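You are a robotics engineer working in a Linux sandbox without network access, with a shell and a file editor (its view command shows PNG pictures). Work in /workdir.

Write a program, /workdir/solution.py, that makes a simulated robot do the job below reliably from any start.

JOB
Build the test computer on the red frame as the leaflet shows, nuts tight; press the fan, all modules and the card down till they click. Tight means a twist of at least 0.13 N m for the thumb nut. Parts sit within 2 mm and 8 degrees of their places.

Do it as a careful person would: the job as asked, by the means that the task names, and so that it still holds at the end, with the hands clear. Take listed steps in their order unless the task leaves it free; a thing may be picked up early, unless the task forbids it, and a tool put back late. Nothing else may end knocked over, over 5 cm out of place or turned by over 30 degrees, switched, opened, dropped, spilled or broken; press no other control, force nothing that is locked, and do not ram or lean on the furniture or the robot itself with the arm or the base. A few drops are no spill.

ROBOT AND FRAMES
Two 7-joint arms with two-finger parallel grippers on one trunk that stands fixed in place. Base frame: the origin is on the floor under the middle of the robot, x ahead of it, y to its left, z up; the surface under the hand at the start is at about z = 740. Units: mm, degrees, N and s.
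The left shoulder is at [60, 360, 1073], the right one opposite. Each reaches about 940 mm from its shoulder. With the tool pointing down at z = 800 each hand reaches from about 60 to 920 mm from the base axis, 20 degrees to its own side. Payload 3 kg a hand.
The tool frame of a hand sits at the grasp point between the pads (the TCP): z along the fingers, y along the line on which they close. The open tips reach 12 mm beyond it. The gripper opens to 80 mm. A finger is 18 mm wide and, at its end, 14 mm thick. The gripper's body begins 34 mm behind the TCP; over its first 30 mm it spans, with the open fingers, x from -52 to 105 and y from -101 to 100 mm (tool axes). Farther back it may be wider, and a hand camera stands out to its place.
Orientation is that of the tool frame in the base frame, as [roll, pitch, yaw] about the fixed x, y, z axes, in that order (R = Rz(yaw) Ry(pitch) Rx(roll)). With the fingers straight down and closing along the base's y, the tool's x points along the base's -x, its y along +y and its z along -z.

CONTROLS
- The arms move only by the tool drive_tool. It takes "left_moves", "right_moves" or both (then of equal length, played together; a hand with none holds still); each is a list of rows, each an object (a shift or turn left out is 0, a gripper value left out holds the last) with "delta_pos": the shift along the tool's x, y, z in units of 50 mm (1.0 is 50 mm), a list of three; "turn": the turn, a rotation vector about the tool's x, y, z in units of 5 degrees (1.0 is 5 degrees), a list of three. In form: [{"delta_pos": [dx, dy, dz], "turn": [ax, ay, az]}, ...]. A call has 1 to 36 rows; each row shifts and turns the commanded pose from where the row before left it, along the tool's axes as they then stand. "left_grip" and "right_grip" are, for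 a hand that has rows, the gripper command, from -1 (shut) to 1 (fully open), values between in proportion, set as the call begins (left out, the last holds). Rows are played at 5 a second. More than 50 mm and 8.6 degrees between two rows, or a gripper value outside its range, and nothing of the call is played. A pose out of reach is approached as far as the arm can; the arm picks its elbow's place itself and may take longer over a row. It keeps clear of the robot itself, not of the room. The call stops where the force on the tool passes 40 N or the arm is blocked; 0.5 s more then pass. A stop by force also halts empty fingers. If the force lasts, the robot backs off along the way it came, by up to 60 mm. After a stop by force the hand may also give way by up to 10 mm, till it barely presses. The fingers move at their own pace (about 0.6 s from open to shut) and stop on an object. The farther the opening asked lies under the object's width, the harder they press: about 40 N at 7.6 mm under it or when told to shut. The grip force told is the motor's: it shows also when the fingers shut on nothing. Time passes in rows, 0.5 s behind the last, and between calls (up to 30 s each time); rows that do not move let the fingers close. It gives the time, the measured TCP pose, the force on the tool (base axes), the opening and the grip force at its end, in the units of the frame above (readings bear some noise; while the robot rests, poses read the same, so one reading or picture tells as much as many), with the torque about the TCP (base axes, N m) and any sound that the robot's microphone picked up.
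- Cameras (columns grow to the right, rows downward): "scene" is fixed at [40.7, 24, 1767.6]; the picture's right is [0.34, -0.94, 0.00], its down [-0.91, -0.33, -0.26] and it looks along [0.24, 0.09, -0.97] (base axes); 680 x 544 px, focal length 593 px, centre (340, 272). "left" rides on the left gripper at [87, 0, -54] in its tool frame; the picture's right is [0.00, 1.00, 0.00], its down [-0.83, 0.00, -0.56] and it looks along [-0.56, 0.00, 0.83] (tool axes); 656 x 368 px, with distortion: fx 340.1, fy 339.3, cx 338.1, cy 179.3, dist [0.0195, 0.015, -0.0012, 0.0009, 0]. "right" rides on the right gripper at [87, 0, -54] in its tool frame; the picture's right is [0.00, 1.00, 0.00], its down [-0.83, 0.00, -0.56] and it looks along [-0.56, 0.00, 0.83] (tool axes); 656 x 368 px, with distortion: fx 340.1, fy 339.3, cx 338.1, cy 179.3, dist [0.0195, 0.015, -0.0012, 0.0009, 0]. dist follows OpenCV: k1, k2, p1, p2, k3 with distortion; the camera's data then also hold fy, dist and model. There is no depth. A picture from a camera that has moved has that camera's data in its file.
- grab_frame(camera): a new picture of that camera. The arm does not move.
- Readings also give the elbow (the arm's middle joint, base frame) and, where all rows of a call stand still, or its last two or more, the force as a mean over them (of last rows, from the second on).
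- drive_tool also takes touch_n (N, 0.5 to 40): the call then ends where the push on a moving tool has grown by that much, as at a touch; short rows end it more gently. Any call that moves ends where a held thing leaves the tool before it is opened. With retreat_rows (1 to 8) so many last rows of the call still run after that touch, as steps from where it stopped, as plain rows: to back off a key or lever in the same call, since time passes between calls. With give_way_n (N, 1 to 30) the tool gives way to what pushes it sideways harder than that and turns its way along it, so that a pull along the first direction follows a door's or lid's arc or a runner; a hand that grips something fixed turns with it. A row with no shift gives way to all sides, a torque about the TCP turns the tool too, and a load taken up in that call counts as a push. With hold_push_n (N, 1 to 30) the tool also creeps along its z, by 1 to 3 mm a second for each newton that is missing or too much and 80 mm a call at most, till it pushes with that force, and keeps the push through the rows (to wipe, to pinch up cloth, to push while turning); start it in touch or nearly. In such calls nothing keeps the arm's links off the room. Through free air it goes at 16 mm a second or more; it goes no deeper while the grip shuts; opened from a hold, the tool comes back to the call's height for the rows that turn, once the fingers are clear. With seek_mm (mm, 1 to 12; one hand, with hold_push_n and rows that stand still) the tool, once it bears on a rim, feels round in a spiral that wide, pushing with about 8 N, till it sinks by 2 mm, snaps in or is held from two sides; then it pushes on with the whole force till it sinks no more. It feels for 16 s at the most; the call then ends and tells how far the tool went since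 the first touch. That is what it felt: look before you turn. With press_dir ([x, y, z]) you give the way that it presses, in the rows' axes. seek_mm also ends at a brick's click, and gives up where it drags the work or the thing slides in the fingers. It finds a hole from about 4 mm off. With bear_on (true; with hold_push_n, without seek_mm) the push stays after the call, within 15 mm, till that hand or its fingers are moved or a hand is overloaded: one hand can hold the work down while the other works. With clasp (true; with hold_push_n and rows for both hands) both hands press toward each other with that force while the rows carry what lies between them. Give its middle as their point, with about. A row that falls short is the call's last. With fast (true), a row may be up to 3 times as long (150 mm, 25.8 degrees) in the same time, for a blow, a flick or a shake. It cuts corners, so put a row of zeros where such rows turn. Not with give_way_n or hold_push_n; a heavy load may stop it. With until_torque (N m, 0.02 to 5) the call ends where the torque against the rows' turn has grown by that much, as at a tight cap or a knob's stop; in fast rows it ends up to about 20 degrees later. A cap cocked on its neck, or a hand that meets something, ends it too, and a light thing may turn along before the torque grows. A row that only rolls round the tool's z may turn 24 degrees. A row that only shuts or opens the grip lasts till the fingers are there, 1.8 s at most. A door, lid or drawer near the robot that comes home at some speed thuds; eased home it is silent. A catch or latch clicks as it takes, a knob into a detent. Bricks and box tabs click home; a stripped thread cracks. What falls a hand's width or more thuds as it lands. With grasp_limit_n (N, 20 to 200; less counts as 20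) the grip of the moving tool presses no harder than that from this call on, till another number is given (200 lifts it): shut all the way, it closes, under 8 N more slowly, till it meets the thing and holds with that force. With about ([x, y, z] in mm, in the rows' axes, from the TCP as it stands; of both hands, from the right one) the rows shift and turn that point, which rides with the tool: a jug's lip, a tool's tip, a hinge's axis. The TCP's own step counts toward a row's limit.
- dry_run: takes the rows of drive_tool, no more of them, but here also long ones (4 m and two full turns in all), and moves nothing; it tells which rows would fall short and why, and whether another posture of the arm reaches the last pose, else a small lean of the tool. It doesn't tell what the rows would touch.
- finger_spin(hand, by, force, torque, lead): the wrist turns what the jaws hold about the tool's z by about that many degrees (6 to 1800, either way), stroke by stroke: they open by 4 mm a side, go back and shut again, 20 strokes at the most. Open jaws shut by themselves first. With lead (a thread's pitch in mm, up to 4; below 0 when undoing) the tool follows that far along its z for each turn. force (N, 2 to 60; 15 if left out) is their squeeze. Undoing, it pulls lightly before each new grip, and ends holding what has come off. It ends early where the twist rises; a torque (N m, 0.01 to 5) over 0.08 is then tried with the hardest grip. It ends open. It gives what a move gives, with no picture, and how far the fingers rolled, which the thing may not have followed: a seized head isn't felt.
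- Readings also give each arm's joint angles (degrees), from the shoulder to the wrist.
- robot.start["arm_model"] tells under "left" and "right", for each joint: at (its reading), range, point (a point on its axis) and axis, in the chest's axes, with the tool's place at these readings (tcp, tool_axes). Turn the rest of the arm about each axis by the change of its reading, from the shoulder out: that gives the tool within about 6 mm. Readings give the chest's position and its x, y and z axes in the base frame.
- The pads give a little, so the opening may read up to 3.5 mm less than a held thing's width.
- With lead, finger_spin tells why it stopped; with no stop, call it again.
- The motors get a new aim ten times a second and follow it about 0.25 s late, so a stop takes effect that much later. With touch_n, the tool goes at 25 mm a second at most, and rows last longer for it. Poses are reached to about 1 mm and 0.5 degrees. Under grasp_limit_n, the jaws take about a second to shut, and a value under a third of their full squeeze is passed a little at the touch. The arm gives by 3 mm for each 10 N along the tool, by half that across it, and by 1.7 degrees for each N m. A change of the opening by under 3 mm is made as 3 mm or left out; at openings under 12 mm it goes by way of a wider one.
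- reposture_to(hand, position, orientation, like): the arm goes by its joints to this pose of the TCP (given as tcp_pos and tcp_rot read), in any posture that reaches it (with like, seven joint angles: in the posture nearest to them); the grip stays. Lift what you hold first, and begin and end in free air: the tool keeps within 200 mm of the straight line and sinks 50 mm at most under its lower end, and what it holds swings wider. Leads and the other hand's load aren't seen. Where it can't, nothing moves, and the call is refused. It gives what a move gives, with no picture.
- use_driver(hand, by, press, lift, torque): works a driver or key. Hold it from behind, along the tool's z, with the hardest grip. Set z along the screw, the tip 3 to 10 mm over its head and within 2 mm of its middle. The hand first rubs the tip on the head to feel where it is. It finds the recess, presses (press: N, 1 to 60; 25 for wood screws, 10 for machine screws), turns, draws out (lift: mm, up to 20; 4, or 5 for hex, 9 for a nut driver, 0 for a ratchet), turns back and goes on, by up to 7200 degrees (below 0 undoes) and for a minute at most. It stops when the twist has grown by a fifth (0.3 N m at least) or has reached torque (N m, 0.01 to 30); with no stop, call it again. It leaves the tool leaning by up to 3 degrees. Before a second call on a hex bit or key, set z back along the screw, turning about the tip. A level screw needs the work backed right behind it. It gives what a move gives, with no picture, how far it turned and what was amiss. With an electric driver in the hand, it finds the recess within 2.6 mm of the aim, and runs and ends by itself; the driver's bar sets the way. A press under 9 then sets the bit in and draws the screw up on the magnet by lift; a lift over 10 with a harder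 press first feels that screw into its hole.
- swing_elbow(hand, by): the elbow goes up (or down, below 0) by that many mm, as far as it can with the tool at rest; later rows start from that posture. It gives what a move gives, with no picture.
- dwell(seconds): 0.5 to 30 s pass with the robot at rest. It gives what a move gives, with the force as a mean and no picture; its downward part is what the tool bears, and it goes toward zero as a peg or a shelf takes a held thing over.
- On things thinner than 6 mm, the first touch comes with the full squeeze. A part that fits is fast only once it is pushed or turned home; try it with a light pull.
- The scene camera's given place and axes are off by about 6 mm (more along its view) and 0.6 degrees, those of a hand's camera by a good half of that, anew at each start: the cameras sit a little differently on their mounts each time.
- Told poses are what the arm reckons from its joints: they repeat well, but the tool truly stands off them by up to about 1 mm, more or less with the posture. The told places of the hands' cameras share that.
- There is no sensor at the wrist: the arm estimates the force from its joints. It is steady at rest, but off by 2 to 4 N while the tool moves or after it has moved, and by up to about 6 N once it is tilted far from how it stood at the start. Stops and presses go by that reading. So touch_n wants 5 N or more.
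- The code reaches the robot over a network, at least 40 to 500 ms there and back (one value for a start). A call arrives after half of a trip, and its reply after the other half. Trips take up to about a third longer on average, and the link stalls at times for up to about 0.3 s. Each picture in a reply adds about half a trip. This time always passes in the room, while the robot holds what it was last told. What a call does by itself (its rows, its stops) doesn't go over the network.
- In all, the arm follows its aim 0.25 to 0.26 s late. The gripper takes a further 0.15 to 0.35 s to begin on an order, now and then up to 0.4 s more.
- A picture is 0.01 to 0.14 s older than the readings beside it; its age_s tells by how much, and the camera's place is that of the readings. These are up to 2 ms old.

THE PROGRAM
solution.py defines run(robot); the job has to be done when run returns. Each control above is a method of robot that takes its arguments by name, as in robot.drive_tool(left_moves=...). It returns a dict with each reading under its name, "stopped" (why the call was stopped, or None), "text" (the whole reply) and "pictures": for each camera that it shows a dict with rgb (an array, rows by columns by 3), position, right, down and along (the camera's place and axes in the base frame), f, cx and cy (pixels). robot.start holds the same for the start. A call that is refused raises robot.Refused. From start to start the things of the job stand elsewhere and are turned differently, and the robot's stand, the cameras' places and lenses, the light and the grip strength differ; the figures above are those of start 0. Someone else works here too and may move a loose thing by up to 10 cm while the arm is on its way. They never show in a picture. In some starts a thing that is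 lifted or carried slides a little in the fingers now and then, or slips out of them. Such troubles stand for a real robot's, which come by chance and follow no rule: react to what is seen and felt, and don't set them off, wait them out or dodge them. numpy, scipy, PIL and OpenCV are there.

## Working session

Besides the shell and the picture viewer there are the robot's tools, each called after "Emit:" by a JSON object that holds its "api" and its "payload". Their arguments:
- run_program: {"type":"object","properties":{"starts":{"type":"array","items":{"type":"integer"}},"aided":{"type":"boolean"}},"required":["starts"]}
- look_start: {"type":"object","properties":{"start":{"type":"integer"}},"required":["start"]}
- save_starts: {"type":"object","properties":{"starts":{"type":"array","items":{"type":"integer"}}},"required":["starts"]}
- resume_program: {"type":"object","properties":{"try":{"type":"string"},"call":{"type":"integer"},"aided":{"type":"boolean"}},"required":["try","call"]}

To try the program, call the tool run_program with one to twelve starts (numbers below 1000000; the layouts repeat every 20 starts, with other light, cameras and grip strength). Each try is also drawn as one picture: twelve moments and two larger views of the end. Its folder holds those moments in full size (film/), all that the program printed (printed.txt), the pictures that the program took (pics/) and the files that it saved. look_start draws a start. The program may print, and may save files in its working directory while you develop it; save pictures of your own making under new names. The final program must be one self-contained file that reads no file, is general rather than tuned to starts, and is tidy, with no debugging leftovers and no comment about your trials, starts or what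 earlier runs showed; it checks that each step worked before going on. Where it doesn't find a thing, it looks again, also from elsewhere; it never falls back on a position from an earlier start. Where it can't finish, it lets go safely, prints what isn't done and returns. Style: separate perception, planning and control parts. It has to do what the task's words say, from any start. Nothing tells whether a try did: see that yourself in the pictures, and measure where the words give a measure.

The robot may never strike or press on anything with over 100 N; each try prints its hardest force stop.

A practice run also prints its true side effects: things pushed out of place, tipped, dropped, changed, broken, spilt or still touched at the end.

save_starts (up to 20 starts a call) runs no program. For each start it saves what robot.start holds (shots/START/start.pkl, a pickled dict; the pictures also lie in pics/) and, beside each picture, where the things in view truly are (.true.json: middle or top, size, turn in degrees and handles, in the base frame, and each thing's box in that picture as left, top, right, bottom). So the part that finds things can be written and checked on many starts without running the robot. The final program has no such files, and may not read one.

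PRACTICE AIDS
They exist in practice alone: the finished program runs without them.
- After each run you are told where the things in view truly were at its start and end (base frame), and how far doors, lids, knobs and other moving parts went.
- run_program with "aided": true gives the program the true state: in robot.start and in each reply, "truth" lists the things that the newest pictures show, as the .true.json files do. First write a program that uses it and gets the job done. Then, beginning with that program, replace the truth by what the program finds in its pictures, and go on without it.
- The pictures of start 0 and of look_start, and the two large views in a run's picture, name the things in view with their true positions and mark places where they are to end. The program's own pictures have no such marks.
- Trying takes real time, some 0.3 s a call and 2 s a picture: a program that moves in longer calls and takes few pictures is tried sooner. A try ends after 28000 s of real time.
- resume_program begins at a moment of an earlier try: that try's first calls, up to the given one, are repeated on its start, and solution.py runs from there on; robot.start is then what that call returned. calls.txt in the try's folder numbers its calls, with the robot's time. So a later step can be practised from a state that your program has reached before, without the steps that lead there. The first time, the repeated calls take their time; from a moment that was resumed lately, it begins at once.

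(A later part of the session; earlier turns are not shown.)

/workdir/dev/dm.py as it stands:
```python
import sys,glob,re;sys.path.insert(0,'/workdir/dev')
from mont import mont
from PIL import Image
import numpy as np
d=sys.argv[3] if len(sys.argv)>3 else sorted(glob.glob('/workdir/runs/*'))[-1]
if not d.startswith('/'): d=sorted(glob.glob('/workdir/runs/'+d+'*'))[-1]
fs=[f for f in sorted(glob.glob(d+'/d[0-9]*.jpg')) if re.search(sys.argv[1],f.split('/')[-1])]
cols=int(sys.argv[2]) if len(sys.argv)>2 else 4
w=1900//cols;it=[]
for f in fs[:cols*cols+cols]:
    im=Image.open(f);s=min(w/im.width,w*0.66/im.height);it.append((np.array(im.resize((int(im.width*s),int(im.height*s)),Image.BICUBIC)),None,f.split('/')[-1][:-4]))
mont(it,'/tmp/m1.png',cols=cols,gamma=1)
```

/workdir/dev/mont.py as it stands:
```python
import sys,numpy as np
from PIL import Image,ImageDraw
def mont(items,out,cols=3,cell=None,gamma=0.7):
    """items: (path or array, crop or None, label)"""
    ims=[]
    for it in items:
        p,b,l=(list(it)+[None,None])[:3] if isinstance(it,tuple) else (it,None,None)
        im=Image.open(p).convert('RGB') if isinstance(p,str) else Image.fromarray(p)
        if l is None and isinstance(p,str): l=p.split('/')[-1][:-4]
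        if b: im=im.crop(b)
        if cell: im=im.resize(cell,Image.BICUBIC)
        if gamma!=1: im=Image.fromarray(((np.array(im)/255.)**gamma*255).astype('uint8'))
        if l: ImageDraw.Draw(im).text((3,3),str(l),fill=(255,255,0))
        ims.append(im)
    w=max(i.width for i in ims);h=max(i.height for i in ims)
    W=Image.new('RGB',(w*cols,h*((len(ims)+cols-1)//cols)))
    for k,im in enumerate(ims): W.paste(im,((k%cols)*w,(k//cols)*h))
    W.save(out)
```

```bash
cd /workdir && cat src/50_kinematics.py src/55_planning.py
```

```text
# ----------------------------------------------------------------------------
# Planning, first part: what the arms can reach
# ----------------------------------------------------------------------------

def spins(axis, angles):
    """Rotation matrices about one axis, for an array of angles in radians."""
    cross = np.cross(np.eye(3), axis)
    angles = np.asarray(angles, float)[..., None, None]
    return np.eye(3) + np.sin(angles) * cross + (1 - np.cos(angles)) * (cross @ cross)


def spun(matrices, vectors):
    return np.einsum("...ij,...j->...i", matrices, vectors)


def undone(matrices):
    return np.swapaxes(matrices, -1, -2)


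def angle_about(axis, a, b):
    return np.arctan2(np.cross(a, b) @ axis, (a * b).sum(-1) - (a @ axis) * (b @ axis))


def two_spins(first, second, a, b, branch):
    """The angles about two axes that bring a to b, and whether there are any."""
    a, b = np.broadcast_arrays(a, b)
    dot, normal = first @ second, np.cross(first, second)
    p = (dot * (a @ second) - b @ first) / (dot * dot - 1)
    q = (dot * (b @ first) - a @ second) / (dot * dot - 1)
    rest = ((a * a).sum(-1) - p * p - q * q - 2 * p * q * dot) / (normal @ normal)
    between = np.outer(p, first) + np.outer(q, second) + np.outer(branch * np.sqrt(np.maximum(rest, 0)), normal)
    return angle_about(first, between, b), angle_about(second, a, between), rest > 0


class Kinematics:
    """A seven-joint arm whose first three axes meet in the shoulder."""

    def __init__(self, model, chest):
        self.rest = np.array(model["at"], float)
        self.low, self.high = np.array(model["range"], float).T
        self.low[3] = max(self.low[3], 35)  # a nearly straight elbow is hard to bend again
        self.points, self.axes = apply(chest, model["point"]), unit(model["axis"]) @ chest[:3, :3].T
        self.tool = chest @ frame_from(*model["tool_axes"][1:], model["tcp"])
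        self.shoulder = self.points[0]
        self.sense = np.sign(self.axes[6] @ self.tool[:3, 2])  # how the last joint goes with a roll of the tool

    def joints(self, angles):
        """A point on each joint's axis, for rows of joint angles."""
        angles = np.radians(angles - self.rest)
        rotation, offset, points = np.eye(3), np.zeros(angles.shape[:-1] + (3,)), []
        for i in range(7):
            points.append(spun(rotation, self.points[i]) + offset)
            rotation = rotation @ spins(self.axes[i], angles[..., i])
            offset = points[-1] - spun(rotation, self.points[i])
        return np.stack(points, -2)

    def tool_at(self, angles):
        tool = self.tool
        for point, axis, angle in list(zip(self.points, self.axes, angles - self.rest))[::-1]:
            tool = shift(*point) @ turn(axis, angle) @ shift(*-point) @ tool
        return tool

    def solutions(self, tool):
        """Rows of joint angles that give this tool pose, one for every few degrees of the last joint."""
        axes, shoulder, elbow, wrist = self.axes, self.shoulder, self.points[3], self.points[4]
        last = np.radians(np.arange(self.low[6], self.high[6], 2.0) - self.rest[6])
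        motion = tool @ inverse(self.tool)
        hand = motion[:3, :3] @ spins(axes[6], -last)
        goal = apply(motion, self.points[6]) + spun(hand, wrist - self.points[6])
        fore, upper = (v - axes[3] * (axes[3] @ v) for v in (wrist - elbow, shoulder - elbow))
        span = ((goal - shoulder) ** 2).sum(1) - (axes[3] @ (wrist - shoulder)) ** 2
        cosine = (fore @ fore + upper @ upper - span) / (2 * np.linalg.norm(fore) * np.linalg.norm(upper))
        near = np.abs(cosine) < 1
        last, hand, goal = last[near], hand[near], goal[near]
        bend = angle_about(axes[3], fore, upper) - np.arccos(cosine[near])
        a = spun(undone(hand), shoulder - goal)
        b = spun(spins(axes[3], -bend), shoulder - elbow) + elbow - wrist
        rows = []
        for wrist_branch in (1, -1):
            fifth, sixth, exists = two_spins(axes[4], axes[5], a, b, wrist_branch)
            arm = hand @ undone(spins(axes[3], bend) @ spins(axes[4], fifth) @ spins(axes[5], sixth))
            for shoulder_branch in (1, -1):
                first, second, _ = two_spins(axes[0], axes[1], axes[2], spun(arm, axes[2]), shoulder_branch)
                left_over = undone(spins(axes[0], first) @ spins(axes[1], second)) @ arm
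                third = angle_about(axes[2], axes[1], spun(left_over, axes[1]))
                rows.append(np.c_[first, second, third, bend, fifth, sixth, last][exists])
        middle = (self.low + self.high) / 2
        return wrapped(np.degrees(np.concatenate(rows)) + self.rest - middle) + middle

    def posture(self, tool):
        """The best joint angles for a tool pose, elbow up, and their ease (below 0: out of reach)."""
        angles = self.solutions(tool)
        margin = np.minimum(angles - self.low, self.high - angles).min(1)
        usable = (margin > 1) & (np.abs(angles[:, 4]) < 100) & (np.abs(angles[:, 2]) < 70)
        usable &= self.joints(angles)[:, 3, 2] > self.shoulder[2]
        if not usable.any():
            return None, -1.0
        ease = np.where(usable, np.minimum(margin, 10) + 0.1 * (70 - np.abs(angles[:, 2])), -1)
        return angles[ease.argmax()], float(ease.max())
# ----------------------------------------------------------------------------
# Planning, second part: room for the hand, and ways through the air
# ----------------------------------------------------------------------------

CARRYING_HEIGHT = FRAME_TOP + 110  # of the lowest point of the hand and its load
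HOVER = 50.0


def room(points, obstacles, enough=16.0):
    """The least distance from the points to the obstacles, or enough if there is more."""
    middle = points.mean(0)
    reach = np.sqrt(((points - middle) ** 2).sum(1).max())
    for body in obstacles:
        low, high = body.shape.bounds + [[-enough], [enough]]
        inward = inverse(body.pose)
        if np.linalg.norm(np.clip(apply(inward, middle), low, high) - apply(inward, middle)) < reach:
            local = apply(inward, points)
            for axis in (2, 1, 0):
                local = local[(local[:, axis] > low[axis]) & (local[:, axis] < high[axis])]
            if len(local):
                enough = min(enough, body.shape.distance(local).min())
    return enough


def hand_room(tool, gap, obstacles):
    """The room that a hand has, with twice as much asked for the palm as for the fingers."""
    return min(room(apply(tool, finger_cloud(round(gap))), obstacles), room(apply(tool, PALM_CLOUD), obstacles) / 2)


def hand_bodies(tool, gap):
    return [Body(PALM, tool), Body(fingers(round(gap)), tool)]


def lean_of(tool):
    return angle_between(tool[:3, 2], -UP)


def aimed(arm, target, distance, pitch, yaw):
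    """The tool pose with this pitch and yaw in which an arm's camera looks at a target."""
    tool = turn("z", yaw) @ turn("y", pitch) @ DOWN
    camera = tool @ arm.mount
    return placed(tool, target - camera[:3, 2] * distance - camera[:3, 3])


class Navigator:
    """Knows where the arms can go."""

    def __init__(self, scene, arms):
        self.scene, self.arms, self.strains = scene, arms, {}
        self.columns = [Body(COLUMN, shift(*arm.kinematics.shoulder)) for arm in arms]

    def cramped(self, arm, tool):
        """Whether the hand would come too near an arm's column, or the wrist too near the other shoulder."""
        wrist = backed(tool, 160)[:3, 3]
        return (any(np.linalg.norm(wrist - other.kinematics.shoulder) < 235 for other in self.arms if other is not arm)
                or room(apply(tool, PALM_CLOUD), self.columns, 1) < -5)

    def strain(self, arm, tool):
        """From 0 for an easy pose of the arm to infinity for one out of reach."""
        if any(np.linalg.norm(difference(tool, pose) * (1, 1, 0.4, 2, 2, 1)) < 30 for pose in arm.barred):
            return np.inf
        key = arm.side, np.round(tool, 2).tobytes()
        if key not in self.strains:
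            ease = arm.kinematics.posture(tool)[1]
            far = max(np.linalg.norm((tool[:3, 3] - arm.kinematics.shoulder)[:2]) - 620, 0) / 120
            across = max(max(340 - np.linalg.norm((tool[:3, 3] - other.kinematics.shoulder)[:2]), 0) / 12
                         for other in self.arms if other is not arm)
            cost = max(16 - ease, 0) * 0.25 + far + across
            self.strains[key] = np.inf if ease < 5 or self.cramped(arm, tool) else cost
        return self.strains[key]

    def viewpoint(self, arm, target, distance, pitch=34, yaw=0):
        """A tool pose from which the hand's camera looks at a target, as near to that pitch and yaw as can be."""
        changes = itertools.product(range(-40, 41, 10), range(-180, 180, 15))
        obstacles = self.scene.obstacles() + ([Body(SURROUNDINGS, self.scene.mat.pose)] if self.scene.mat else [])
        for lean, twist in sorted(changes, key=lambda change: 2 * abs(change[0]) + abs(change[1])):
            tool = aimed(arm, target, distance, pitch + lean, yaw + twist)
            if self.strain(arm, tool) < 3 and room(self.load(arm, tool), obstacles) > 15:
                return tool
        return None

    @staticmethod
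    def load(arm, tool):
        """Points of the hand and of what it holds."""
        clouds = [finger_cloud(round(arm.gap)), PALM_CLOUD] + ([arm.held.cloud] if arm.held else [])
        return apply(tool, np.concatenate(clouds))

    def free(self, arm, tools, least):
        obstacles = self.scene.obstacles()
        obstacles += [body for other in self.arms if other is not arm for body in hand_bodies(other.pose, other.gap)]
        return all(room(self.load(arm, tool), obstacles) > least for tool in tools)

    def clear(self, arm, start, goal):
        """Whether the straight way between two poses is free."""
        return self.free(arm, poses_between(start, goal, int(np.linalg.norm(difference(goal, start)) / 20) + 1)[1:], 6)

    def straight(self, arm, goal):
        """Whether a pose is near enough to be gone to in a straight line."""
        angles = arm.kinematics.posture(goal)[0]
        return angles is not None and np.abs(angles - arm.angles).max() < 30 and self.clear(arm, arm.pose, goal)

    def perch(self, arm, tool):
        """A pose at the carrying height, from which the way down to this one is straight and free."""
        height = max(CARRYING_HEIGHT - self.load(arm, tool)[:, 2].min(), 0)
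        ways = [unit((tool[:3, 3] - other.kinematics.shoulder) * (1, 1, 0)) for other in self.arms]
        for out, way in itertools.product((0, 25, -25, 50, -50, 80, -80), ways):
            perch = shift(*out * way + height * UP) @ tool
            if self.strain(arm, perch) < np.inf and (out == 0 or self.clear(arm, tool, perch)):
                return perch
        return raised(tool, height)

    def porch(self, arm, tool):
        """A pose farther from the trunk, where the arm has more room to swing, with a straight way to this one."""
        for out in (150, 100, 50):
            porch = shift(out, 0, 30) @ tool
            if tool[0, 3] < 420 and self.strain(arm, porch) < np.inf and self.clear(arm, tool, porch):
                return porch
        return tool

    def routes(self, arm, goal):
        """Lists of poses by which the arm's joints can swing it to a goal, the shortest first."""
        shoulder = arm.kinematics.shoulder
        stations = [shift(*shoulder) @ turn("z", bearing(point - shoulder)) @ shift(430, 0, -50) @ DOWN
                    for point in (goal[:3, 3], arm.pose[:3, 3])]
        for route in ([goal], [stations[0], goal], [stations[1], goal], [*stations[::-1], goal]):
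            angles = [arm.angles] + [arm.kinematics.posture(tool)[0] for tool in route]
            if all(entry is not None for entry in angles) and self.free(arm, [
                    arm.kinematics.tool_at(between) for first, second in zip(angles, angles[1:])
                    for between in np.linspace(first, second, 16)[1:-1]], 15):
                yield route
```

```bash
cd /workdir && awk '$1>=470 && $1<=498' runs/053_start304/log.txt | cut -c1-200; grep "total" runs/053_start304/log.txt | awk '{print $1, $(NF-3),$(NF-2),$(NF-1),$NF}' | awk 'NR%2==1' | tr '\n' ';' | cut -c1-1500; python3 dev/dm.py 'd0(48|49|51)[0-9]_(r|h|s)_sink' 3 runs/053_start304
```

```text
 474 1026   touch_down 1 left 12.1 (0.1 0.3|0.0 -0.2 -0.08)  -> left 10.1 (-0.3 0.2|0.1 -0.1 -0.12) F[ 0.2  1.6 -0.5] gap 48.8
 475 1043   ! drive_tool ['the left tool went since the first touch: [-4.4, 4.0, -3.0]', 'stopped in row 3 (left hand): it sank and bears again, or is held from two sides; the commanded pose is now th
 475 1043   after seek False left 6.8 (-5.0 4.0|-1.0 0.4 1.14) F[-1.6  1.   0.4] gap 48.8
 478 1045   SEEK 0.52 0.08 [-13.6  -0.1  -7.2  -0.  -27.4   0.1]
 478 1045   held 0.52 [-13.5  -0.   -7.    0.  -28.    0. ] [-18.5  -0.   23.6]  
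 478 1045   base board 0.63 [-4.7  0.3 -0.1  1.3] total [-7.   0.1 -0.4  1.5]
 483 1054   touch_down 1 left 12.9 (1.4 -0.0|0.0 -0.2 0.13)  -> left 8.1 (1.6 2.7|0.6 -0.1 0.20) F[-1.2  1.7 -0.5] gap 49.0
 488 1060   bear 5 left 7.9 (1.3 2.5|0.2 -0.1 -0.09) F[ 5.   5.1 25.8] gap 49.0
 493 1081   ! drive_tool ['the left tool went since the first touch: [-0.5, 0.0, -0.2]']
 493 1081   after seek False left 8.3 (0.4 3.6|2.2 -0.0 -0.00) F[-8.7  5.1  5.2] gap 49.0
 497 1084   SEEK 0.72 0.08 [-11.4   0.   -7.4  -0.   -4.7   0.1]
 497 1084   held 0.72 [-11.2   0.1  -7.4  -0.   -4.4   0.1] [-29.7   0.   16.2]  
 497 1084   base board 0.54 [ 0.2  3.7  0.  -0.3] total [-6.9  3.8 -0.4  1.3]
31 0.1 -1.1 -0. -0.1];42 [-0.5 -1. 0.4 -0.2];55 0.2 -1.1 0.1 -0.1];78 0.5 -1.3 -0.1 -0.1];86 0. -1.2 0.1 -0.2];103 0.3 -0.9 -0.1 -0.2];144 0.6 -0.9 -0.2 -0.3];172 0.4 -1.3 0. -0.4];189 1. -0.6 -0.1 -0.3];234 0.1 0.1 -0. -0.2];270 [-0.3 -0.1 0.2 -0.3];285 [-0.2 -0.2 0.3 -0.1];366 -0.5 0.6 0. ];401 -0.4 0.4 0. ];417 [-0.5 -0. 0.1 -0.1];442 [-2.1 -0.3 -0. 0.2];453 [-2.2 -0.4 0.3 0.2];468 [-2.3 -0.2 -0.3 0.2];497 [-6.9 3.8 -0.4 1.3];516 [-6.3 3.3 0.1 1.2];540 [-6.6 3.2 -0.1 1.2];549 [-6.5 2.9 0.2 1.2];564 [-6.5 3.2 0. 1.2];592 [-6.5 3.3 0. 1.2];624 [-7. 3.2 0.3 1.2];698 [-6.5 2.4 0.1 1.1];732 [-7.1 3.1 0.2 1.1];803 [-7.1 2.3 0.4 1.1];830 [-6.5 2.5 0.4 1.3];881 [-6.5 1.9 0.4 1.1];916 [-6.4 1.7 0.2 1.2];939 [-6.4 1.6 -0. 1.2];Traceback (most recent call last):
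  File "/workdir/dev/dm.py", line 6, in <module>
    if not d.startswith('/'): d=sorted(glob.glob('/workdir/runs/'+d+'*'))[-1]
                                ~~~~~~~~~~~~~~~~~~~~~~~~~~~~~~~~~~~~~~~~~^^^^
IndexError: list index out of range
```

```bash
cd /workdir && cat src/38_tracking.py | sed -n 1,150p
```

```text
# ----------------------------------------------------------------------------
# Perception, fourth part: following things from near by
# ----------------------------------------------------------------------------

def seen_in(shot, body, others):
    trace = Trace(shot, body, [*others, *shot.riders])
    trace.search(2)
    return agreement([trace])


def spun_like(part, pose):
    """The pose of a round part or of the cell, turned about its axis to be as near to another pose as can be."""
    if part.kind is CELLS:
        face = part.face * (1 if part.face @ pose[:3, 1] > 0 else -1)
        top = pose[:3, 2] if part.slope < 45 and abs(face @ pose[:3, 2]) < 0.7 else Z if part.slope >= 45 else X
        return frame_from(face, top - face * (face @ top), part.middle) @ shift(z=-10)
    axis = part.pose[:3, 2] * (-1 if part.kind is SPACERS and part.pose[:3, 2] @ pose[:3, 2] < 0 else 1)
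    return frame_from(pose[:3, 1], axis, part.pose[:3, 3]) if abs(axis @ pose[:3, 1]) < 0.5 else part.pose


def refit_holders(shot, scene):
    """Corrects the pose of the holders, which show better than the thin parts in them, and so that of these."""
    standing = [(part, scene.stand_of(part)) for part in scene.loose if part.kind.thin]
    fit(scene.holders, [shot], np.array([3, 3, 0.4, 0.05, 0.05, 0.3]), scene.bodies, (14, 6, 3, 2))
    for part, stand in standing:
        if stand is not None:
            part.pose = scene.holders.pose @ stand


def relocate(part, shot, scene, anew=True):
    """Corrects a loose part's pose from a near shot and its earlier ones, and tells whether that bears it out."""
    others, start, shots = [body for body in scene.bodies if body is not part], part.pose, [shot, *part.shots[:2]]
    if Trace(shot, part, [*others, *shot.riders]).worth.sum() < 10:
        return part.score > SURE
    if scene.stand_of(part) is not None and part.kind.thin:
        refit_holders(shot, scene)
        play = 0.3 if part.kind is CELLS else 1.5
        fit(part, [shot], np.array([play, play, 0.2, 1.5, 1.5, 1.5]), others, (5, 3, 2))
    elif scene.stand_of(part) is not None:
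        fit(part, shots, np.array([3, 3, 0.4, 0.3, 0.3, 3]), others, (12, 5, 3, 2))
    elif not anew:
        fit(part, shots, np.array([2, 2, 2, 4, 4, 4]), others, (5, 3, 2))
    else:
        score, guess = best_guess([part], shots, others, 10)
        if part.kind.round or score < SURE:
            rival = best_guess(guesses_at(part.kind, part.middle, shot.eye, scene), shots, others, 10, 4)
            guess = rival[1] if rival[0] > score + 0.03 else guess
        part.pose = guess.pose
    if level(part, scene):
        fit(part, shots, np.array([2, 2, 0.2, 0.1, 0.1, 6]), others, (4, 2, 2))
        level(part, scene)
    if part.kind.round or part.kind is CELLS and scene.stand_of(part) is None:
        part.pose = spun_like(part, start)
    part.shots = shots
    doubtful = anew and part.score < SURE
    return seen_in(shot, part, others) > ((SEEN if part.kind.thin else SURE - 0.08) if doubtful else SEEN / 2)


def pinched(pose, pinch):
    """The pose, in the tool's axes, into which the closing fingers push a part."""
    point, across = apply(pose, pinch.pose[:3, 3]), pose[:3, :3] @ pinch.pose[:3, 1]
    return shift(point[0], 0, point[2]) @ aligning(across, Y * np.sign(across[1])) @ shift(*-point) @ pose


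def edge_on(held):
    """Whether the hand's own camera sees only the edge of a held part."""
    return held.kind.thin and abs(held.face[1]) > 0.9


def seek_held(held, shot, gain):
    """Follows a part that has slid or swung in the fingers, where that suits a shot better by this gain.

    A pose that leaves few of the part's edges in sight counts for less, as these are easily matched by chance.
    """
    pivot, in_sight = np.array([0, 0, 6.0]), Trace(shot, held, shot.riders).worth.sum() + 1
    guesses = [Part(held.kind, shift(*pivot) @ turn("y", angle) @ shift(*-pivot) @ held.pose)
               for angle in range(-40, 41, 8)]
    scores = [Trace(shot, guess, shot.riders).sweep(36) for guess in guesses]
    for i in np.argsort(scores)[-3:]:
        score = fit(guesses[i], [shot], np.array([6, 0.3, 4, 0.5, 8, 0.5]), reaches=(36, 8, 4, 2))
        score *= min(1.4 * Trace(shot, guesses[i], shot.riders).worth.sum() / in_sight, 1)
        if score > seen_in(shot, held, []) + gain:
            held.pose = guesses[i].pose


def refit_held(held, shot):
    """Corrects a held part's pose by a shot, both in the tool's axes, and tells whether the shot shows it."""
    if fit(held, [shot], np.array([1.2, 0.3, 0.6, 0.5, 2.5, 0.5]), reaches=(6, 3, 2)) < 0.45 and not edge_on(held):
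        seek_held(held, shot, 0.08)
    return seen_in(shot, held, []) > SEEN - 0.05


def ends_show(held, shot):
    """Whether the short edges of a part that is seen edge on lie where they should; only they tell of a slide."""
    trace = Trace(shot, held, shot.riders)
    trace.search(2)
    short = np.abs(trace.normal[:, 1]) > 0.8
    return (trace.weight * np.exp(-trace.errors()[0] ** 2))[short].sum() > 0.2 * trace.worth[short].sum()


def refit_base(base, shots, scene):
    """Corrects the pose of the frame or of a part on it, and tells whether the last shot shows it."""
    start = base.pose
    if seen_in(shots[-1], base, scene.bodies) < 0.55:
        others, best = [scene.holders, *scene.loose], (0, None)
        for reaches in ((12, 5, 3, 2), (40, 16, 8, 4, 2)):
            moved = Body(base.shape, start)
            score = fit(moved, shots[-1:], np.array([12, 12, 0.2, 0.1, 0.1, 4]), others, reaches)
            best = max(best, (score, moved.pose), key=lambda entry: entry[0])
        if best[0] > seen_in(shots[-1], base, others) + 0.1:
            base.pose, shots = best[1], shots[-1:]
            scene.move_computer(base.pose @ inverse(start), base)
    start = base.pose
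    fit(base, shots, np.array([1.5, 1.5, 0.4, 0.1, 0.1, 0.7]), scene.bodies, (6, 3, 2))
    scene.move_computer(base.pose @ inverse(start), base)
    return seen_in(shots[-1], base, scene.bodies) > SEEN


def strayed(part, slides, leans=(0,), tips=(0,)):
    """Where a part may be that is not home: a thin one slides along its slot, leans across it and tips along it."""
    along = part.kind.along
    return [Part(part.kind, part.pose @ shift(*slide * along) @ turn(lean * along + tip * np.cross(Z, along)))
            for slide, lean, tip in (itertools.product(slides, leans, tips) if part.kind.thin else [(0, 0, 0)])]


def seated(part, shot, scene, tips=()):
    """The part as a shot shows it, if that is in its seat on the computer, where it may have tipped by these angles."""
    found = refit_base(scene.frame if part.kind is BOARDS else scene.landmark, [shot], scene)
    across = abs(unit(apply(inverse(part.pose), shot.eye)) @ part.kind.along) < 0.4
    guesses = strayed(part, (0, 4, -4, 9, -9, 15, -15) if across else (0,)) + strayed(part, (0,), tips=tips)
    others = [body for body in scene.bodies if body is not part]
    scores = [fit(guess, [shot], np.array([0.8, 0.8, 2.5, 2, 2, 2]), others, (6, 4, 2)) - 0.03 * (i > 0)
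              for i, guess in enumerate(guesses)]
    seen = guesses[int(np.argmax(scores))]
    off = (seen.pose - part.pose)[:3, 3]
    least = SURE - 0.08 if part.kind is SINKS else SEEN - 0.05  # the sink's fins pass for its edge
    if (found and max(scores) > least and np.linalg.norm(off[:2]) < 1.8 + len(tips) / 2 and -3.5 < off[2] < 2
            and seen.tilt < part.tilt + 7 + max(tips, default=0)):
        return seen
    return None


def take_back(part, shots, scene):
    """Counts a part that has missed its seat as loose again, where the shots show it."""
    scene.built.remove(part)
    if shots:
        score, found = best_guess(strayed(part, range(-24, 25, 6), (0, -10, 10)), shots, scene.bodies, 6, 4)
        if score > SURE - 0.05:
            scene.loose.append(found)
```

```bash
cd /workdir && awk '$1>=455 && $1<=474' runs/053_start304/log.txt | cut -c1-200; python3 dev/dm.py 'd0(4[5-9]|51)[0-9]_(r|h|s)_sink' 3 053_start304
```

```text
 457 1000   reloc sink 0.71 [ 0.9  0.9  2.7  1.2 -1.  -0. ] t9 TRUE[-0.1  0.4  0.1] t10 y-23.0
 459 1002   reloc sink 0.64 [ 0.1  0.1  0.  -0.1 -0.1 -0.1] t9 TRUE[-0.1  0.3  0. ] t10 y-23.0
 461 1006   closed gap 49.2 [-0.2 -0.4 -0.3] F [-0.7 -1.2  0.3]
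 466 1012   SEEK 0.46 0.08 [ -0.4   0.1   0.8  -0.  -24.5   0.1]
 466 1012   held 0.46 [  0.6  -0.    1.2  -0.1 -20.7   0. ] [-2.3 -0.  29.8]  
 466 1012   base board 0.72 [-0.   0.6 -0.3  0. ] total [-2.2  0.2 -0.   0.3]
 468 1018   SEEK 0.41 0.08 [-0.9  0.   1.2  0.  -6.7  0. ]
 468 1018   held 0.41 [-2.6  0.   0.8 -0.  -8.6  0. ] [-5.   0.  30.6]  
 468 1018   base board 0.64 [-0.1 -0.3 -0.3 -0. ] total [-2.3 -0.2 -0.3  0.2]
 474 1026   touch_down 1 left 12.1 (0.1 0.3|0.0 -0.2 -0.08)  -> left 10.1 (-0.3 0.2|0.1 -0.1 -0.12) F[ 0.2  1.6 -0.5] gap 48.8
```

View /tmp/m1.png

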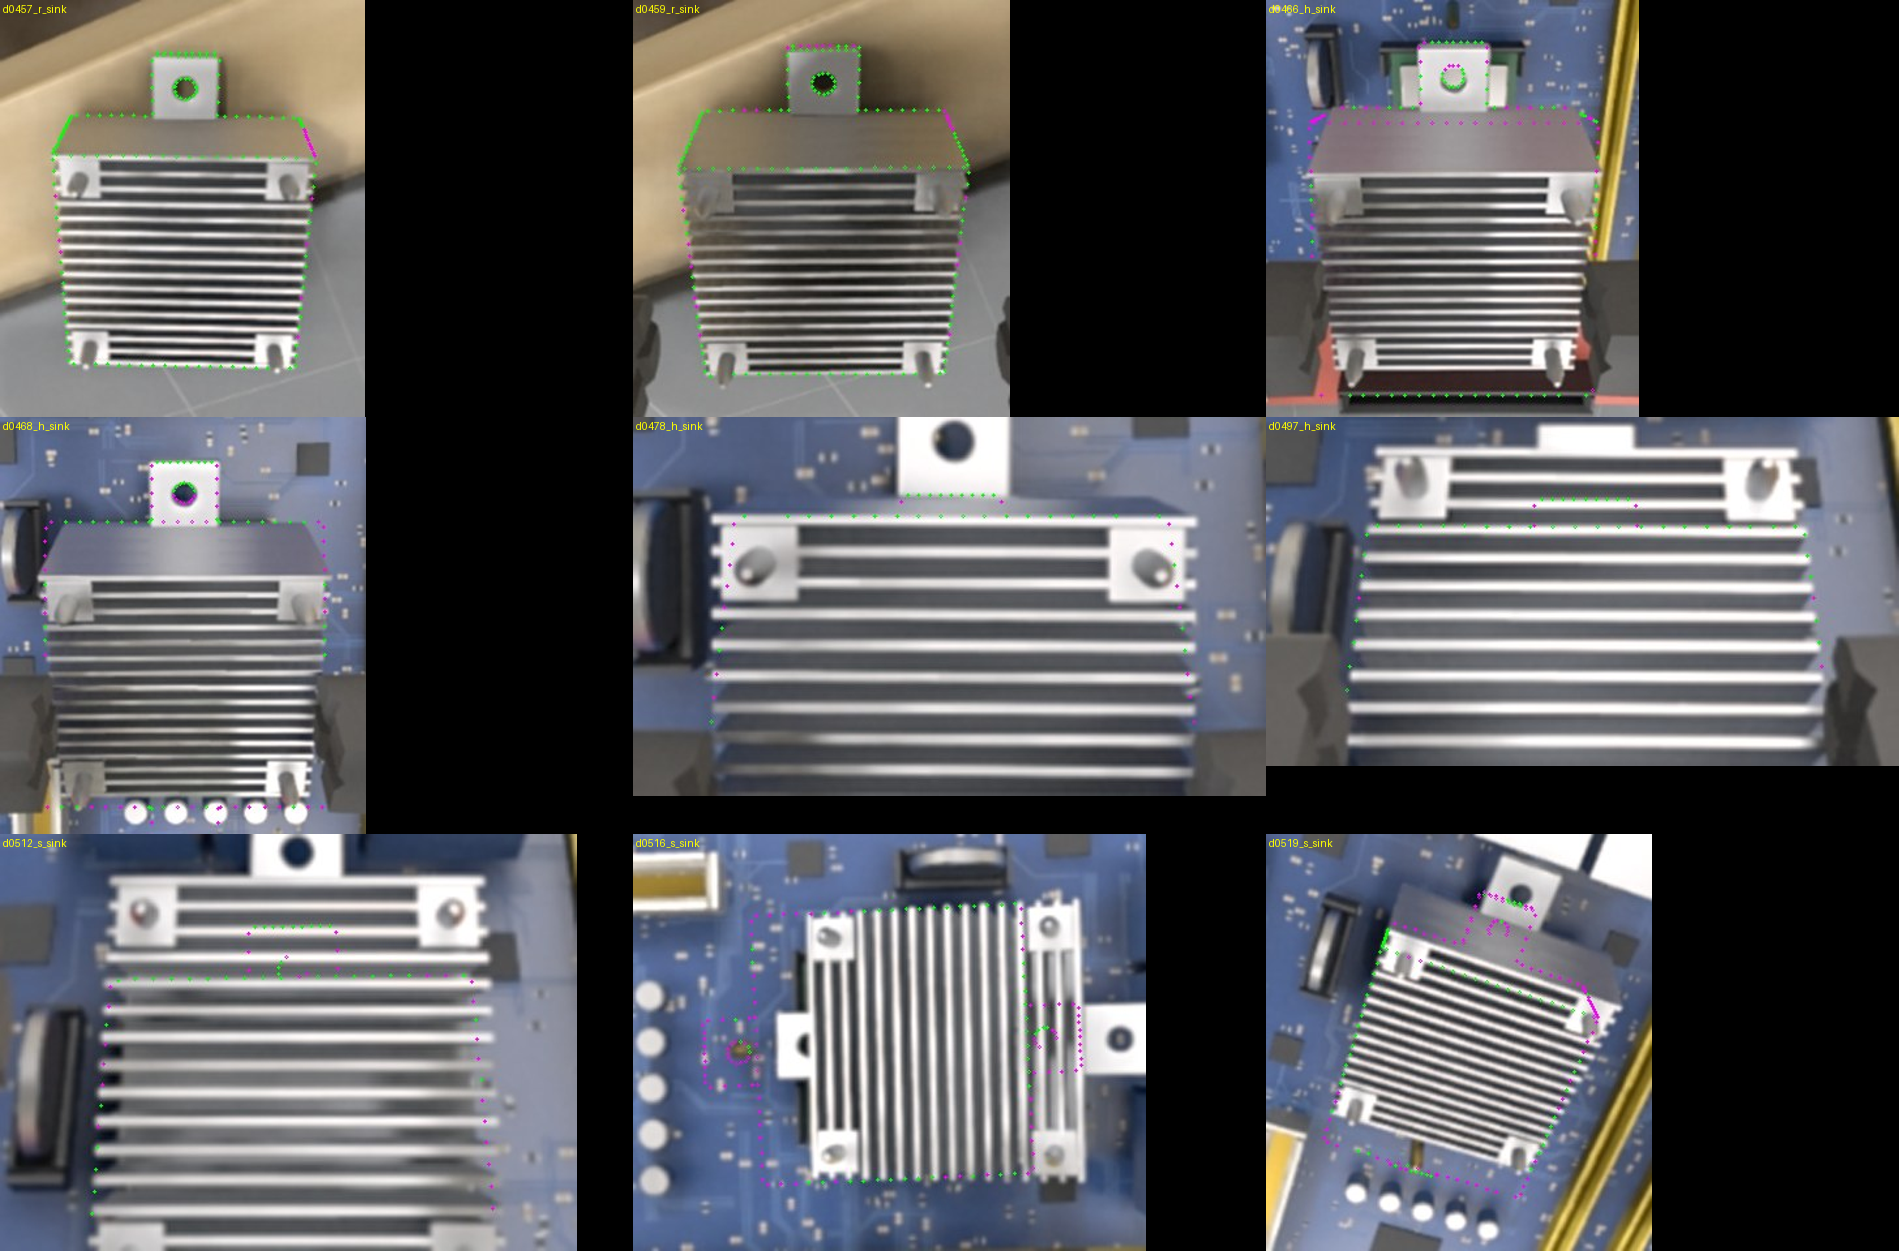

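```bash
cd /workdir && sed -n '/^class Trace/,$p' src/30_vision.py; sed -n '1,60p' src/20_shapes.py; ls runs/053_start304/pics | sed -n '100,104p'
```

```text
class Trace:
    """The edges of a body that one shot should show, and where the picture has them."""

    def __init__(self, shot, body, others):
        self.shot, self.body = shot, body
        eye, scene = shot.eye, [body] + [other for other in others if other is not body]
        local, tangent, source = body.shape.edges(apply(inverse(body.pose), eye))
        rays = apply(body.pose, local) - eye
        across = np.cross(rays, tangent @ body.pose[:3, :3].T)
        length = np.linalg.norm(rays, axis=1)
        keep = shot.inside(shot.project(eye + rays), 5) & (np.linalg.norm(across, axis=1) > 0.25 * length)
        local, rays, length, source = local[keep], rays[keep], length[keep], source[keep]
        across = unit(across[keep]) * length[:, None] / shot.focal[0]
        depth, what = map(np.array, zip(*[first_hit(scene, eye, rays + s * across) for s in (-0.15, 0.15)]))
        behind = (depth - 1) * length
        own = (what[..., 0] == 0) & ((np.abs(behind) < 1) | (what[..., 1] == source[:, 0]) & (what[..., 2] == 3))
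        own &= behind > -3
        flush = own.all(0) & (what[0, :, 2:] == what[1, :, 2:]).all(1)
        keep = own.any(0) & ~(~own & (behind < -1)).any(0) & ~flush
        self.local, self.source, rays, across = local[keep], source[keep], rays[keep], across[keep]
        near = what[:, keep, 3]
        self.materials = np.array([first_hit(scene, eye, rays + s * across)[1][:, 3] for s in (-2.2, 2.2)])
        # A crease within one material shows faintly; an edge with another close beside it is read less exactly.
        self.worth = np.where(near[0] == near[1], 0.35, 1.0) * np.where((near == self.materials).all(0), 1.0, 0.4)
        self.variance = EDGE_NOISE ** 2 + self.source[:, 4] * (MODEL_ERROR * shot.focal[0] / length[keep]) ** 2
        self.normal = unit(shot.project(eye + rays + across) - shot.project(eye + rays))
        self.target, self.weight = np.zeros(len(rays)), np.zeros(len(rays))

    def sweep(self, reach):
        """Finds the one shift in the picture that suits all edges best, and tells how well (0 to 1)."""
        if not len(self.local):
            return 0.0
        pixels = self.shot.project(apply(self.body.pose, self.local))
        steps = np.arange(-(reach // 1.5), reach // 1.5 + 1) * 1.5
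        shifts = np.stack(np.meshgrid(steps, steps), -1).reshape(-1, 2)
        shifts = shifts[np.linalg.norm(shifts, axis=1) <= reach]
        few = slice(None, None, len(pixels) // 120 + 1)
        places = pixels[few, None] + shifts
        sides = [self.shot.colours(places + s * self.normal[few, None]) for s in (-2.0, 2.0)]
        tints = [tint(side) for side in sides]
        strength = np.linalg.norm(sides[0] - sides[1], axis=2) / ((tints[0] + tints[1])[..., 2] / 2 + 0.15)
        first, second = self.materials[:, few, None]
        score = self.shot.suit(tints[0], first) * self.shot.suit(tints[1], second) / (1 + (0.15 / (strength + 1e-6)) ** 2)
        total = self.worth[few] @ (score * self.shot.inside(places)) / (self.worth[few].sum() + 3)
        best = (total * (1 - 0.15 * (shifts ** 2).sum(1) / reach ** 2)).argmax()
        self.target, self.weight = ((pixels + shifts[best]) * self.normal).sum(1), self.worth * total[best]
        return float(total[best])

    def search(self, reach):
        """Finds the best edge within reach pixels of each point; over a long reach they all go together."""
        if reach > 8 or not len(self.local):
            self.sweep(reach)
            return
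        pixels = self.shot.project(apply(self.body.pose, self.local))
        steps = np.arange(-2 * reach - 5, 2 * reach + 6) / 2
        line = pixels[:, None] + steps[:, None] * self.normal[:, None]
        along = (self.normal[:, ::-1] * (-1, 1))[:, None]
        colours = sum(self.shot.colours(line + s * along) for s in (-1.2, 0, 1.2)) / 3
        tints = tint(colours)
        slope = np.linalg.norm(colours[:, 2:] - colours[:, :-2], axis=2)[:, 3:-3]
        before, peak, after = slope[:, :-2], slope[:, 1:-1], slope[:, 2:]
        first, second = self.materials[:, :, None]
        suits = self.shot.suit(tints[:, :-10], first) * self.shot.suit(tints[:, 10:], second)
        swapped = likeness(tints[:, :-10], second) * likeness(tints[:, 10:], first)
        suits = suits * np.where(first == second, 1, 1 - 0.5 * swapped / np.maximum(suits, swapped))
        strength = peak / (tints[:, 5:-5, 2] + 0.1)
        score = suits * strength ** 2 / (strength ** 2 + 0.06 ** 2) * ((peak >= before) & (peak > after))
        score = score * self.shot.inside(line[:, 5:-5], 3) * np.where(first == second, 1, 2)
        best = (score * np.exp(-(steps[5:-5] / reach) ** 2)).argmax(1)
        rows = np.arange(len(best))
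        a, b, c = before[rows, best], peak[rows, best], after[rows, best]
        fine = np.clip((a - c) / np.minimum(a - 2 * b + c, -1e-6) / 4, -0.25, 0.25)
        self.target = (pixels * self.normal).sum(1) + steps[5:-5][best] + fine
        self.weight = self.worth * np.minimum(score[rows, best], 1)

    def errors(self):
        """Pixels from each edge point to its edge, and how these shrink as the point moves."""
        points, pose = apply(self.body.pose, self.local), self.shot.pose
        seen = apply(inverse(pose), points)
        slope = np.c_[self.normal, -(self.normal * seen[:, :2]).sum(1) / seen[:, 2]]
        slope = (slope * self.shot.focal[0] / seen[:, 2:]) @ pose[:3, :3].T
        return self.target - (self.shot.project(points) * self.normal).sum(1), slope, points


def levers(slope, points, origin):
    """How pixels change with a shift (mm) and a turn (degrees) about the origin."""
    return np.c_[slope, np.radians(np.cross(points - origin, slope))]


def robust_weights(trace, errors, scale):
    return trace.weight / (1 + (errors / scale) ** 2) ** 2 / trace.variance


def agreement(traces):
    """The share of the expected edges that the pictures show within a pixel."""
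    found = sum((trace.weight * np.exp(-trace.errors()[0] ** 2)).sum() for trace in traces)
    return found / (sum(trace.worth.sum() for trace in traces) + 5)


def fit(body, shots, freedom, others=(), reaches=(8, 4, 2, 2), axes=None):
    """Moves a body till its edges lie on those in the shots, and returns their agreement.

    freedom tells how far it may be off (three shifts, three turns), in the base's axes or in those of axes.
    """
    basis = np.kron(np.eye(2), np.eye(3) if axes is None else axes[:3, :3].T)
    prior = basis.T @ np.diag(1 / np.maximum(freedom, 1e-3) ** 2) @ basis
    start, traces = body.pose, []
    for reach in reaches:
        traces = [Trace(shot, body, [*others, *shot.riders]) for shot in shots]
        for trace in traces:
            trace.search(reach)
        for scale in (reach, reach / 2, max(reach / 3, 0.8)):
            matrix, vector = prior.copy(), prior @ difference(start, body.pose)
            for trace in traces:
                errors, slope, points = trace.errors()
                rows = levers(slope, points, body.pose[:3, 3])
                weighted = rows.T * robust_weights(trace, errors, scale)
                matrix += weighted @ rows
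                vector += weighted @ errors
            body.pose = nudged(body.pose, np.linalg.solve(matrix, vector))
    return agreement(traces)


def calibrate(lens, shots, level):
    """Finds a hand camera's offset from the open fingers and from a level body that several shots show."""
    prior = np.diag(1 / np.array([3, 3, 5, 0.4, 0.4, 0.4, 10, 10, 0.5, 0.01, 0.01, 10]) ** 2)
    start = placed(level.pose, (*level.pose[:2, 3], FRAME_TOP))
    for reach in (30, 6, 3, 2, 2):
        traces = [Trace(shot, level, shot.riders) for shot in shots]
        traces += [Trace(shot, Body(face, shot.tool), []) for shot in shots for face in FINGER_FACES]
        for trace in traces:
            trace.search(reach)
        for scale in (reach, reach / 2, max(reach / 3, 0.8)):
            matrix, vector = prior.copy(), prior @ np.r_[difference(np.eye(4), lens.offset), difference(start, level.pose)]
            for trace in traces:
                errors, slope, points = trace.errors()
                rows = np.c_[-levers(slope, points, trace.shot.eye) @ np.kron(np.eye(2), trace.shot.told[:3, :3]),
                             levers(slope, points, level.pose[:3, 3]) * (trace.body is level)]
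                weighted = rows.T * robust_weights(trace, errors, scale) * (1 if trace.body is level else 4)
                matrix += weighted @ rows
                vector += weighted @ errors
            step = np.linalg.solve(matrix, vector)
            lens.offset, level.pose = nudged(lens.offset, step[:6]), nudged(level.pose, step[6:])
    return agreement(traces[:len(shots)]), agreement(traces[len(shots):])
# ----------------------------------------------------------------------------
# Shapes: every thing is a few boxes and cylinders, each of one material
# ----------------------------------------------------------------------------

# Colour of a material: range of log(R/G), of log(B/G) and of the brightest channel,
# in a picture that is balanced so that the mat is grey at 0.45.
MATERIALS = {
    "black": ((-0.25, 0.45), (-0.25, 0.3), (0.0, 0.36)),
    "dark": ((-0.45, 0.3), (-0.25, 0.3), (0.0, 0.41)),
    "grey": ((-0.12, 0.12), (-0.15, 0.15), (0.12, 0.62)),
    "metal": ((-0.12, 0.22), (-0.3, 0.15), (0.14, 2.0)),
    "steel": ((-0.12, 0.22), (-0.3, 0.15), (0.3, 2.0)),
    "white": ((-0.08, 0.16), (-0.24, 0.1), (0.17, 2.0)),
    "lit": ((-0.08, 0.16), (-0.24, 0.1), (0.62, 2.0)),  # white that faces up
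    "hole": ((-1.0, 1.2), (-1.5, 1.0), (0.0, 0.9)),
    "red": ((0.5, 2.5), (-0.5, 0.3), (0.12, 2.0)),
    "blue": ((-1.2, -0.12), (0.2, 1.2), (0.08, 2.0)),
    "green": ((-2.0, -0.25), (-0.9, -0.05), (0.08, 2.0)),
    "gold": ((0.0, 0.55), (-3.0, -0.6), (0.12, 2.0)),
    "ring": ((0.0, 0.4), (-1.2, -0.2), (0.3, 2.0)),
}
MATERIAL_NAMES = list(MATERIALS)
WHITE, LIT, HOLE = (MATERIAL_NAMES.index(name) for name in ("white", "lit", "hole"))
SHINY = [MATERIAL_NAMES.index(name) for name in ("gold", "ring")]


def box(x, y, z, material, traced=True):
    """A box from three (low, high) ranges; a single number r stands for (-r, r).

    A solid that is not traced hides things and is in the way, but gives no edges.
    """
    ranges = [(-r, r) if np.isscalar(r) else r for r in (x, y, z)]
    return [(np.array(ranges, float).T, -1, MATERIAL_NAMES.index(material), traced)]


def around(middle, half):
    return middle - half, middle + half


def cylinder(x, y, radius, z, material, traced=True):
    (corners, _, colour, _), = box(around(x, radius), around(y, radius), z, material)
    return [(corners, 2, colour, traced)]


def socket(x, y, half_x, half_y, z, material, wall=2.0):
    """An open box with thin walls."""
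    inner_x, inner_y = half_x - wall, half_y - wall
    return (box(around(x, half_x), around(y, half_y), z, material)
            + box(around(x, inner_x), around(y, inner_y), (z[1] - 0.5, z[1] + 0.02), "hole", False))


class Shape:
    def __init__(self, *solids):
        solids = [solid for group in solids for solid in group]
        self.low, self.high = np.array([solid[0] for solid in solids]).transpose(1, 0, 2)
        self.axis, self.material, self.traced = (np.array([solid[i] for solid in solids]) for i in (1, 2, 3))
        self.bounds = np.array([self.low.min(0), self.high.max(0)])
        self.radius = float(np.linalg.norm(self.bounds[1] - self.bounds[0]) / 2)
        self._edges = self._fixed_edges()

191_left.png
200_left.json
200_left.png
205_left.json
205_left.png
```

```bash
cd /workdir && for r in runs/053_start3*; do echo $r; awk '/=== step 11/{f=1} /=== step 12/{f=0} f' $r/log.txt | grep "SEEK\|held\|touch_down\|after seek" | cut -c1-150 | head -4; done 2>/dev/null | head -70; grep -h "SEEK" runs/05[0-4]*/log.txt runs/04*/log.txt | wc -l
```

```text
runs/053_start300
 421 1073   held 0.66 [-0.6 -0.  -0.2  0.1 -0.3 -0.1] [-8.2 -0.  27.4]  
 423 1077   held 0.53 [-0.1 -0.  -0.2  0.  -0.4 -0. ] [-8.3 -0.  27.2]  
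 427 1085   touch_down 1 left 11.7 (-0.1 -0.4|-0.1 -0.1 0.08)  -> left -0.4 (0.4 -0.5|-0.1 -0.1 0.08) F[-0.7  0.4  3.7] gap 49.1
runs/053_start301
 430 1156   held 0.47 [ 0.1 -0.  -0.2  0.   0.2 -0. ] [-0.1 -0.  28.5]  
 432 1160   held 0.67 [ 0.2 -0.  -0.2  0.  -0.1 -0. ] [ 0.  -0.1 28.4]  
 436 1168   touch_down 1 left 12.0 (0.4 0.4|0.2 -0.0 -0.15)  -> left -0.6 (0.1 0.5|-0.1 0.2 -0.15) F[-3.4 -2.9 10.3] gap 49.3
runs/053_start302
runs/053_start303
 495 1415   SEEK 0.72 0.08 [ -0.5  -0.1   0.6   0.  -10.6  -0.1]
 495 1415   held 0.72 [ -0.   -0.1   0.7   0.1 -10.7  -0.2] [-12.5  -0.1  25.8]  
 497 1421   touch_down 1 left -22.8 (-130.1 139.9|0.0 -0.0 58.59)  -> left -29.9 (-129.9 140.1|-0.1 -0.0 58.57) F[-2.2  0.9 -2.8] gap 49.5
 512 1447   held 0.71 [-0.2  0.  -0.1  0.  -0.6  0.1] [-6.1  0.  28.7]  
runs/053_start304
 466 1012   SEEK 0.46 0.08 [ -0.4   0.1   0.8  -0.  -24.5   0.1]
 466 1012   held 0.46 [  0.6  -0.    1.2  -0.1 -20.7   0. ] [-2.3 -0.  29.8]  
 468 1018   SEEK 0.41 0.08 [-0.9  0.   1.2  0.  -6.7  0. ]
 468 1018   held 0.41 [-2.6  0.   0.8 -0.  -8.6  0. ] [-5.   0.  30.6]  
runs/053_start305
runs/053_start306
 436  989   SEEK 0.45 0.08 [0. 0. 0. 0. 0. 0.]
 436  989   held 0.45 [ 0.1 -0.1 -0.1 -0.   0.5 -0.1] [ 0.3 -0.1 29.1]  
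 438  994   held 0.67 [ 0.1 -0.1 -0.2  0.  -0.2 -0.1] [ 0.4 -0.1 28.9]  
 442 1002   touch_down 1 left 11.8 (-0.1 0.4|-0.0 -0.0 -0.05)  -> left -0.5 (0.6 0.6|-0.1 -0.0 -0.05) F[-1.  -3.9  9.7] gap 49.4
runs/053_start307
 590 1493   held 0.67 [ 0.1  0.1 -0.2 -0.1 -0.2  0.1] [-5.3  0.1 27.6]  
 592 1497   held 0.58 [ 0.3 -0.1 -0.1  0.   0.1 -0.1] [-5.1  0.  27.5]  
 594 1502   touch_down 1 left 12.8 (0.4 -0.2|-0.1 -0.2 0.05)  -> left -0.3 (0.3 -0.2|-0.2 -0.0 -0.10) F[ 0.4 -0.9  1.9] gap 49.1
runs/053_start309
 417 1194   held 0.65 [ 0.1  0.   0.1 -0.   0.3  0.1] [-0.2  0.  29.1]  
 419 1199   held 0.72 [ 0.4  0.   0.2 -0.   1.1  0.1] [ 0.2  0.1 29.3]  
 422 1207   touch_down 1 left 12.1 (0.3 -0.0|-0.0 -0.1 -0.34)  -> left -0.6 (0.3 -0.3|-0.3 -0.3 -0.24) F[-2.7  0.6  7.2] gap 49.4
runs/053_start311
 463 1004   held 0.73 [ 0.1  0.1 -0.1 -0.   0.2  0.1] [-0.3  0.1 29.2]  
 465 1009   held 0.74 [ 0.1  0.  -0.1 -0.  -0.   0. ] [-0.2  0.1 29.2]  
 467 1014   touch_down 1 left 11.7 (-0.4 0.0|0.0 0.1 -0.16)  -> left -0.7 (0.1 -0.0|-0.3 0.3 -0.16) F[-2.7 -1.9  9.3] gap 49.2
runs/053_start315
 447 1178   held 0.67 [-0.1  0.1 -0.2 -0.1  0.1  0.1] [-12.7   0.1  24.8]  
 449 1182   touch_down 1 left -23.6 (-128.3 140.6|-0.4 0.0 59.02)  -> left -31.1 (-128.1 140.8|-0.5 -0.1 58.95) F[-0.4 -1.2  4. ] gap 49.6
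 462 1200   held 0.59 [ 0.4 -0.  -0.1  0.   0.9 -0.1] [-4.9 -0.  27.4]  
 464 1203   SEEK 0.43 0.08 [0. 0. 0. 0. 0. 0.]
runs/053_start317
 470 1118   held 0.60 [ 0.1  0.  -0.1 -0.   0.1  0. ] [-10.4   0.   26.6]  
 472 1122   held 0.58 [ 0.2 -0.  -0.2 -0.   0.1  0. ] [-10.2   0.   26.4]  
 475 1129   touch_down 1 left 11.5 (-0.3 -0.0|0.0 0.2 0.12)  -> left -0.5 (-0.2 0.3|0.0 0.4 -0.03) F[-0.4 -1.3  0.5] gap 49.4
54
```

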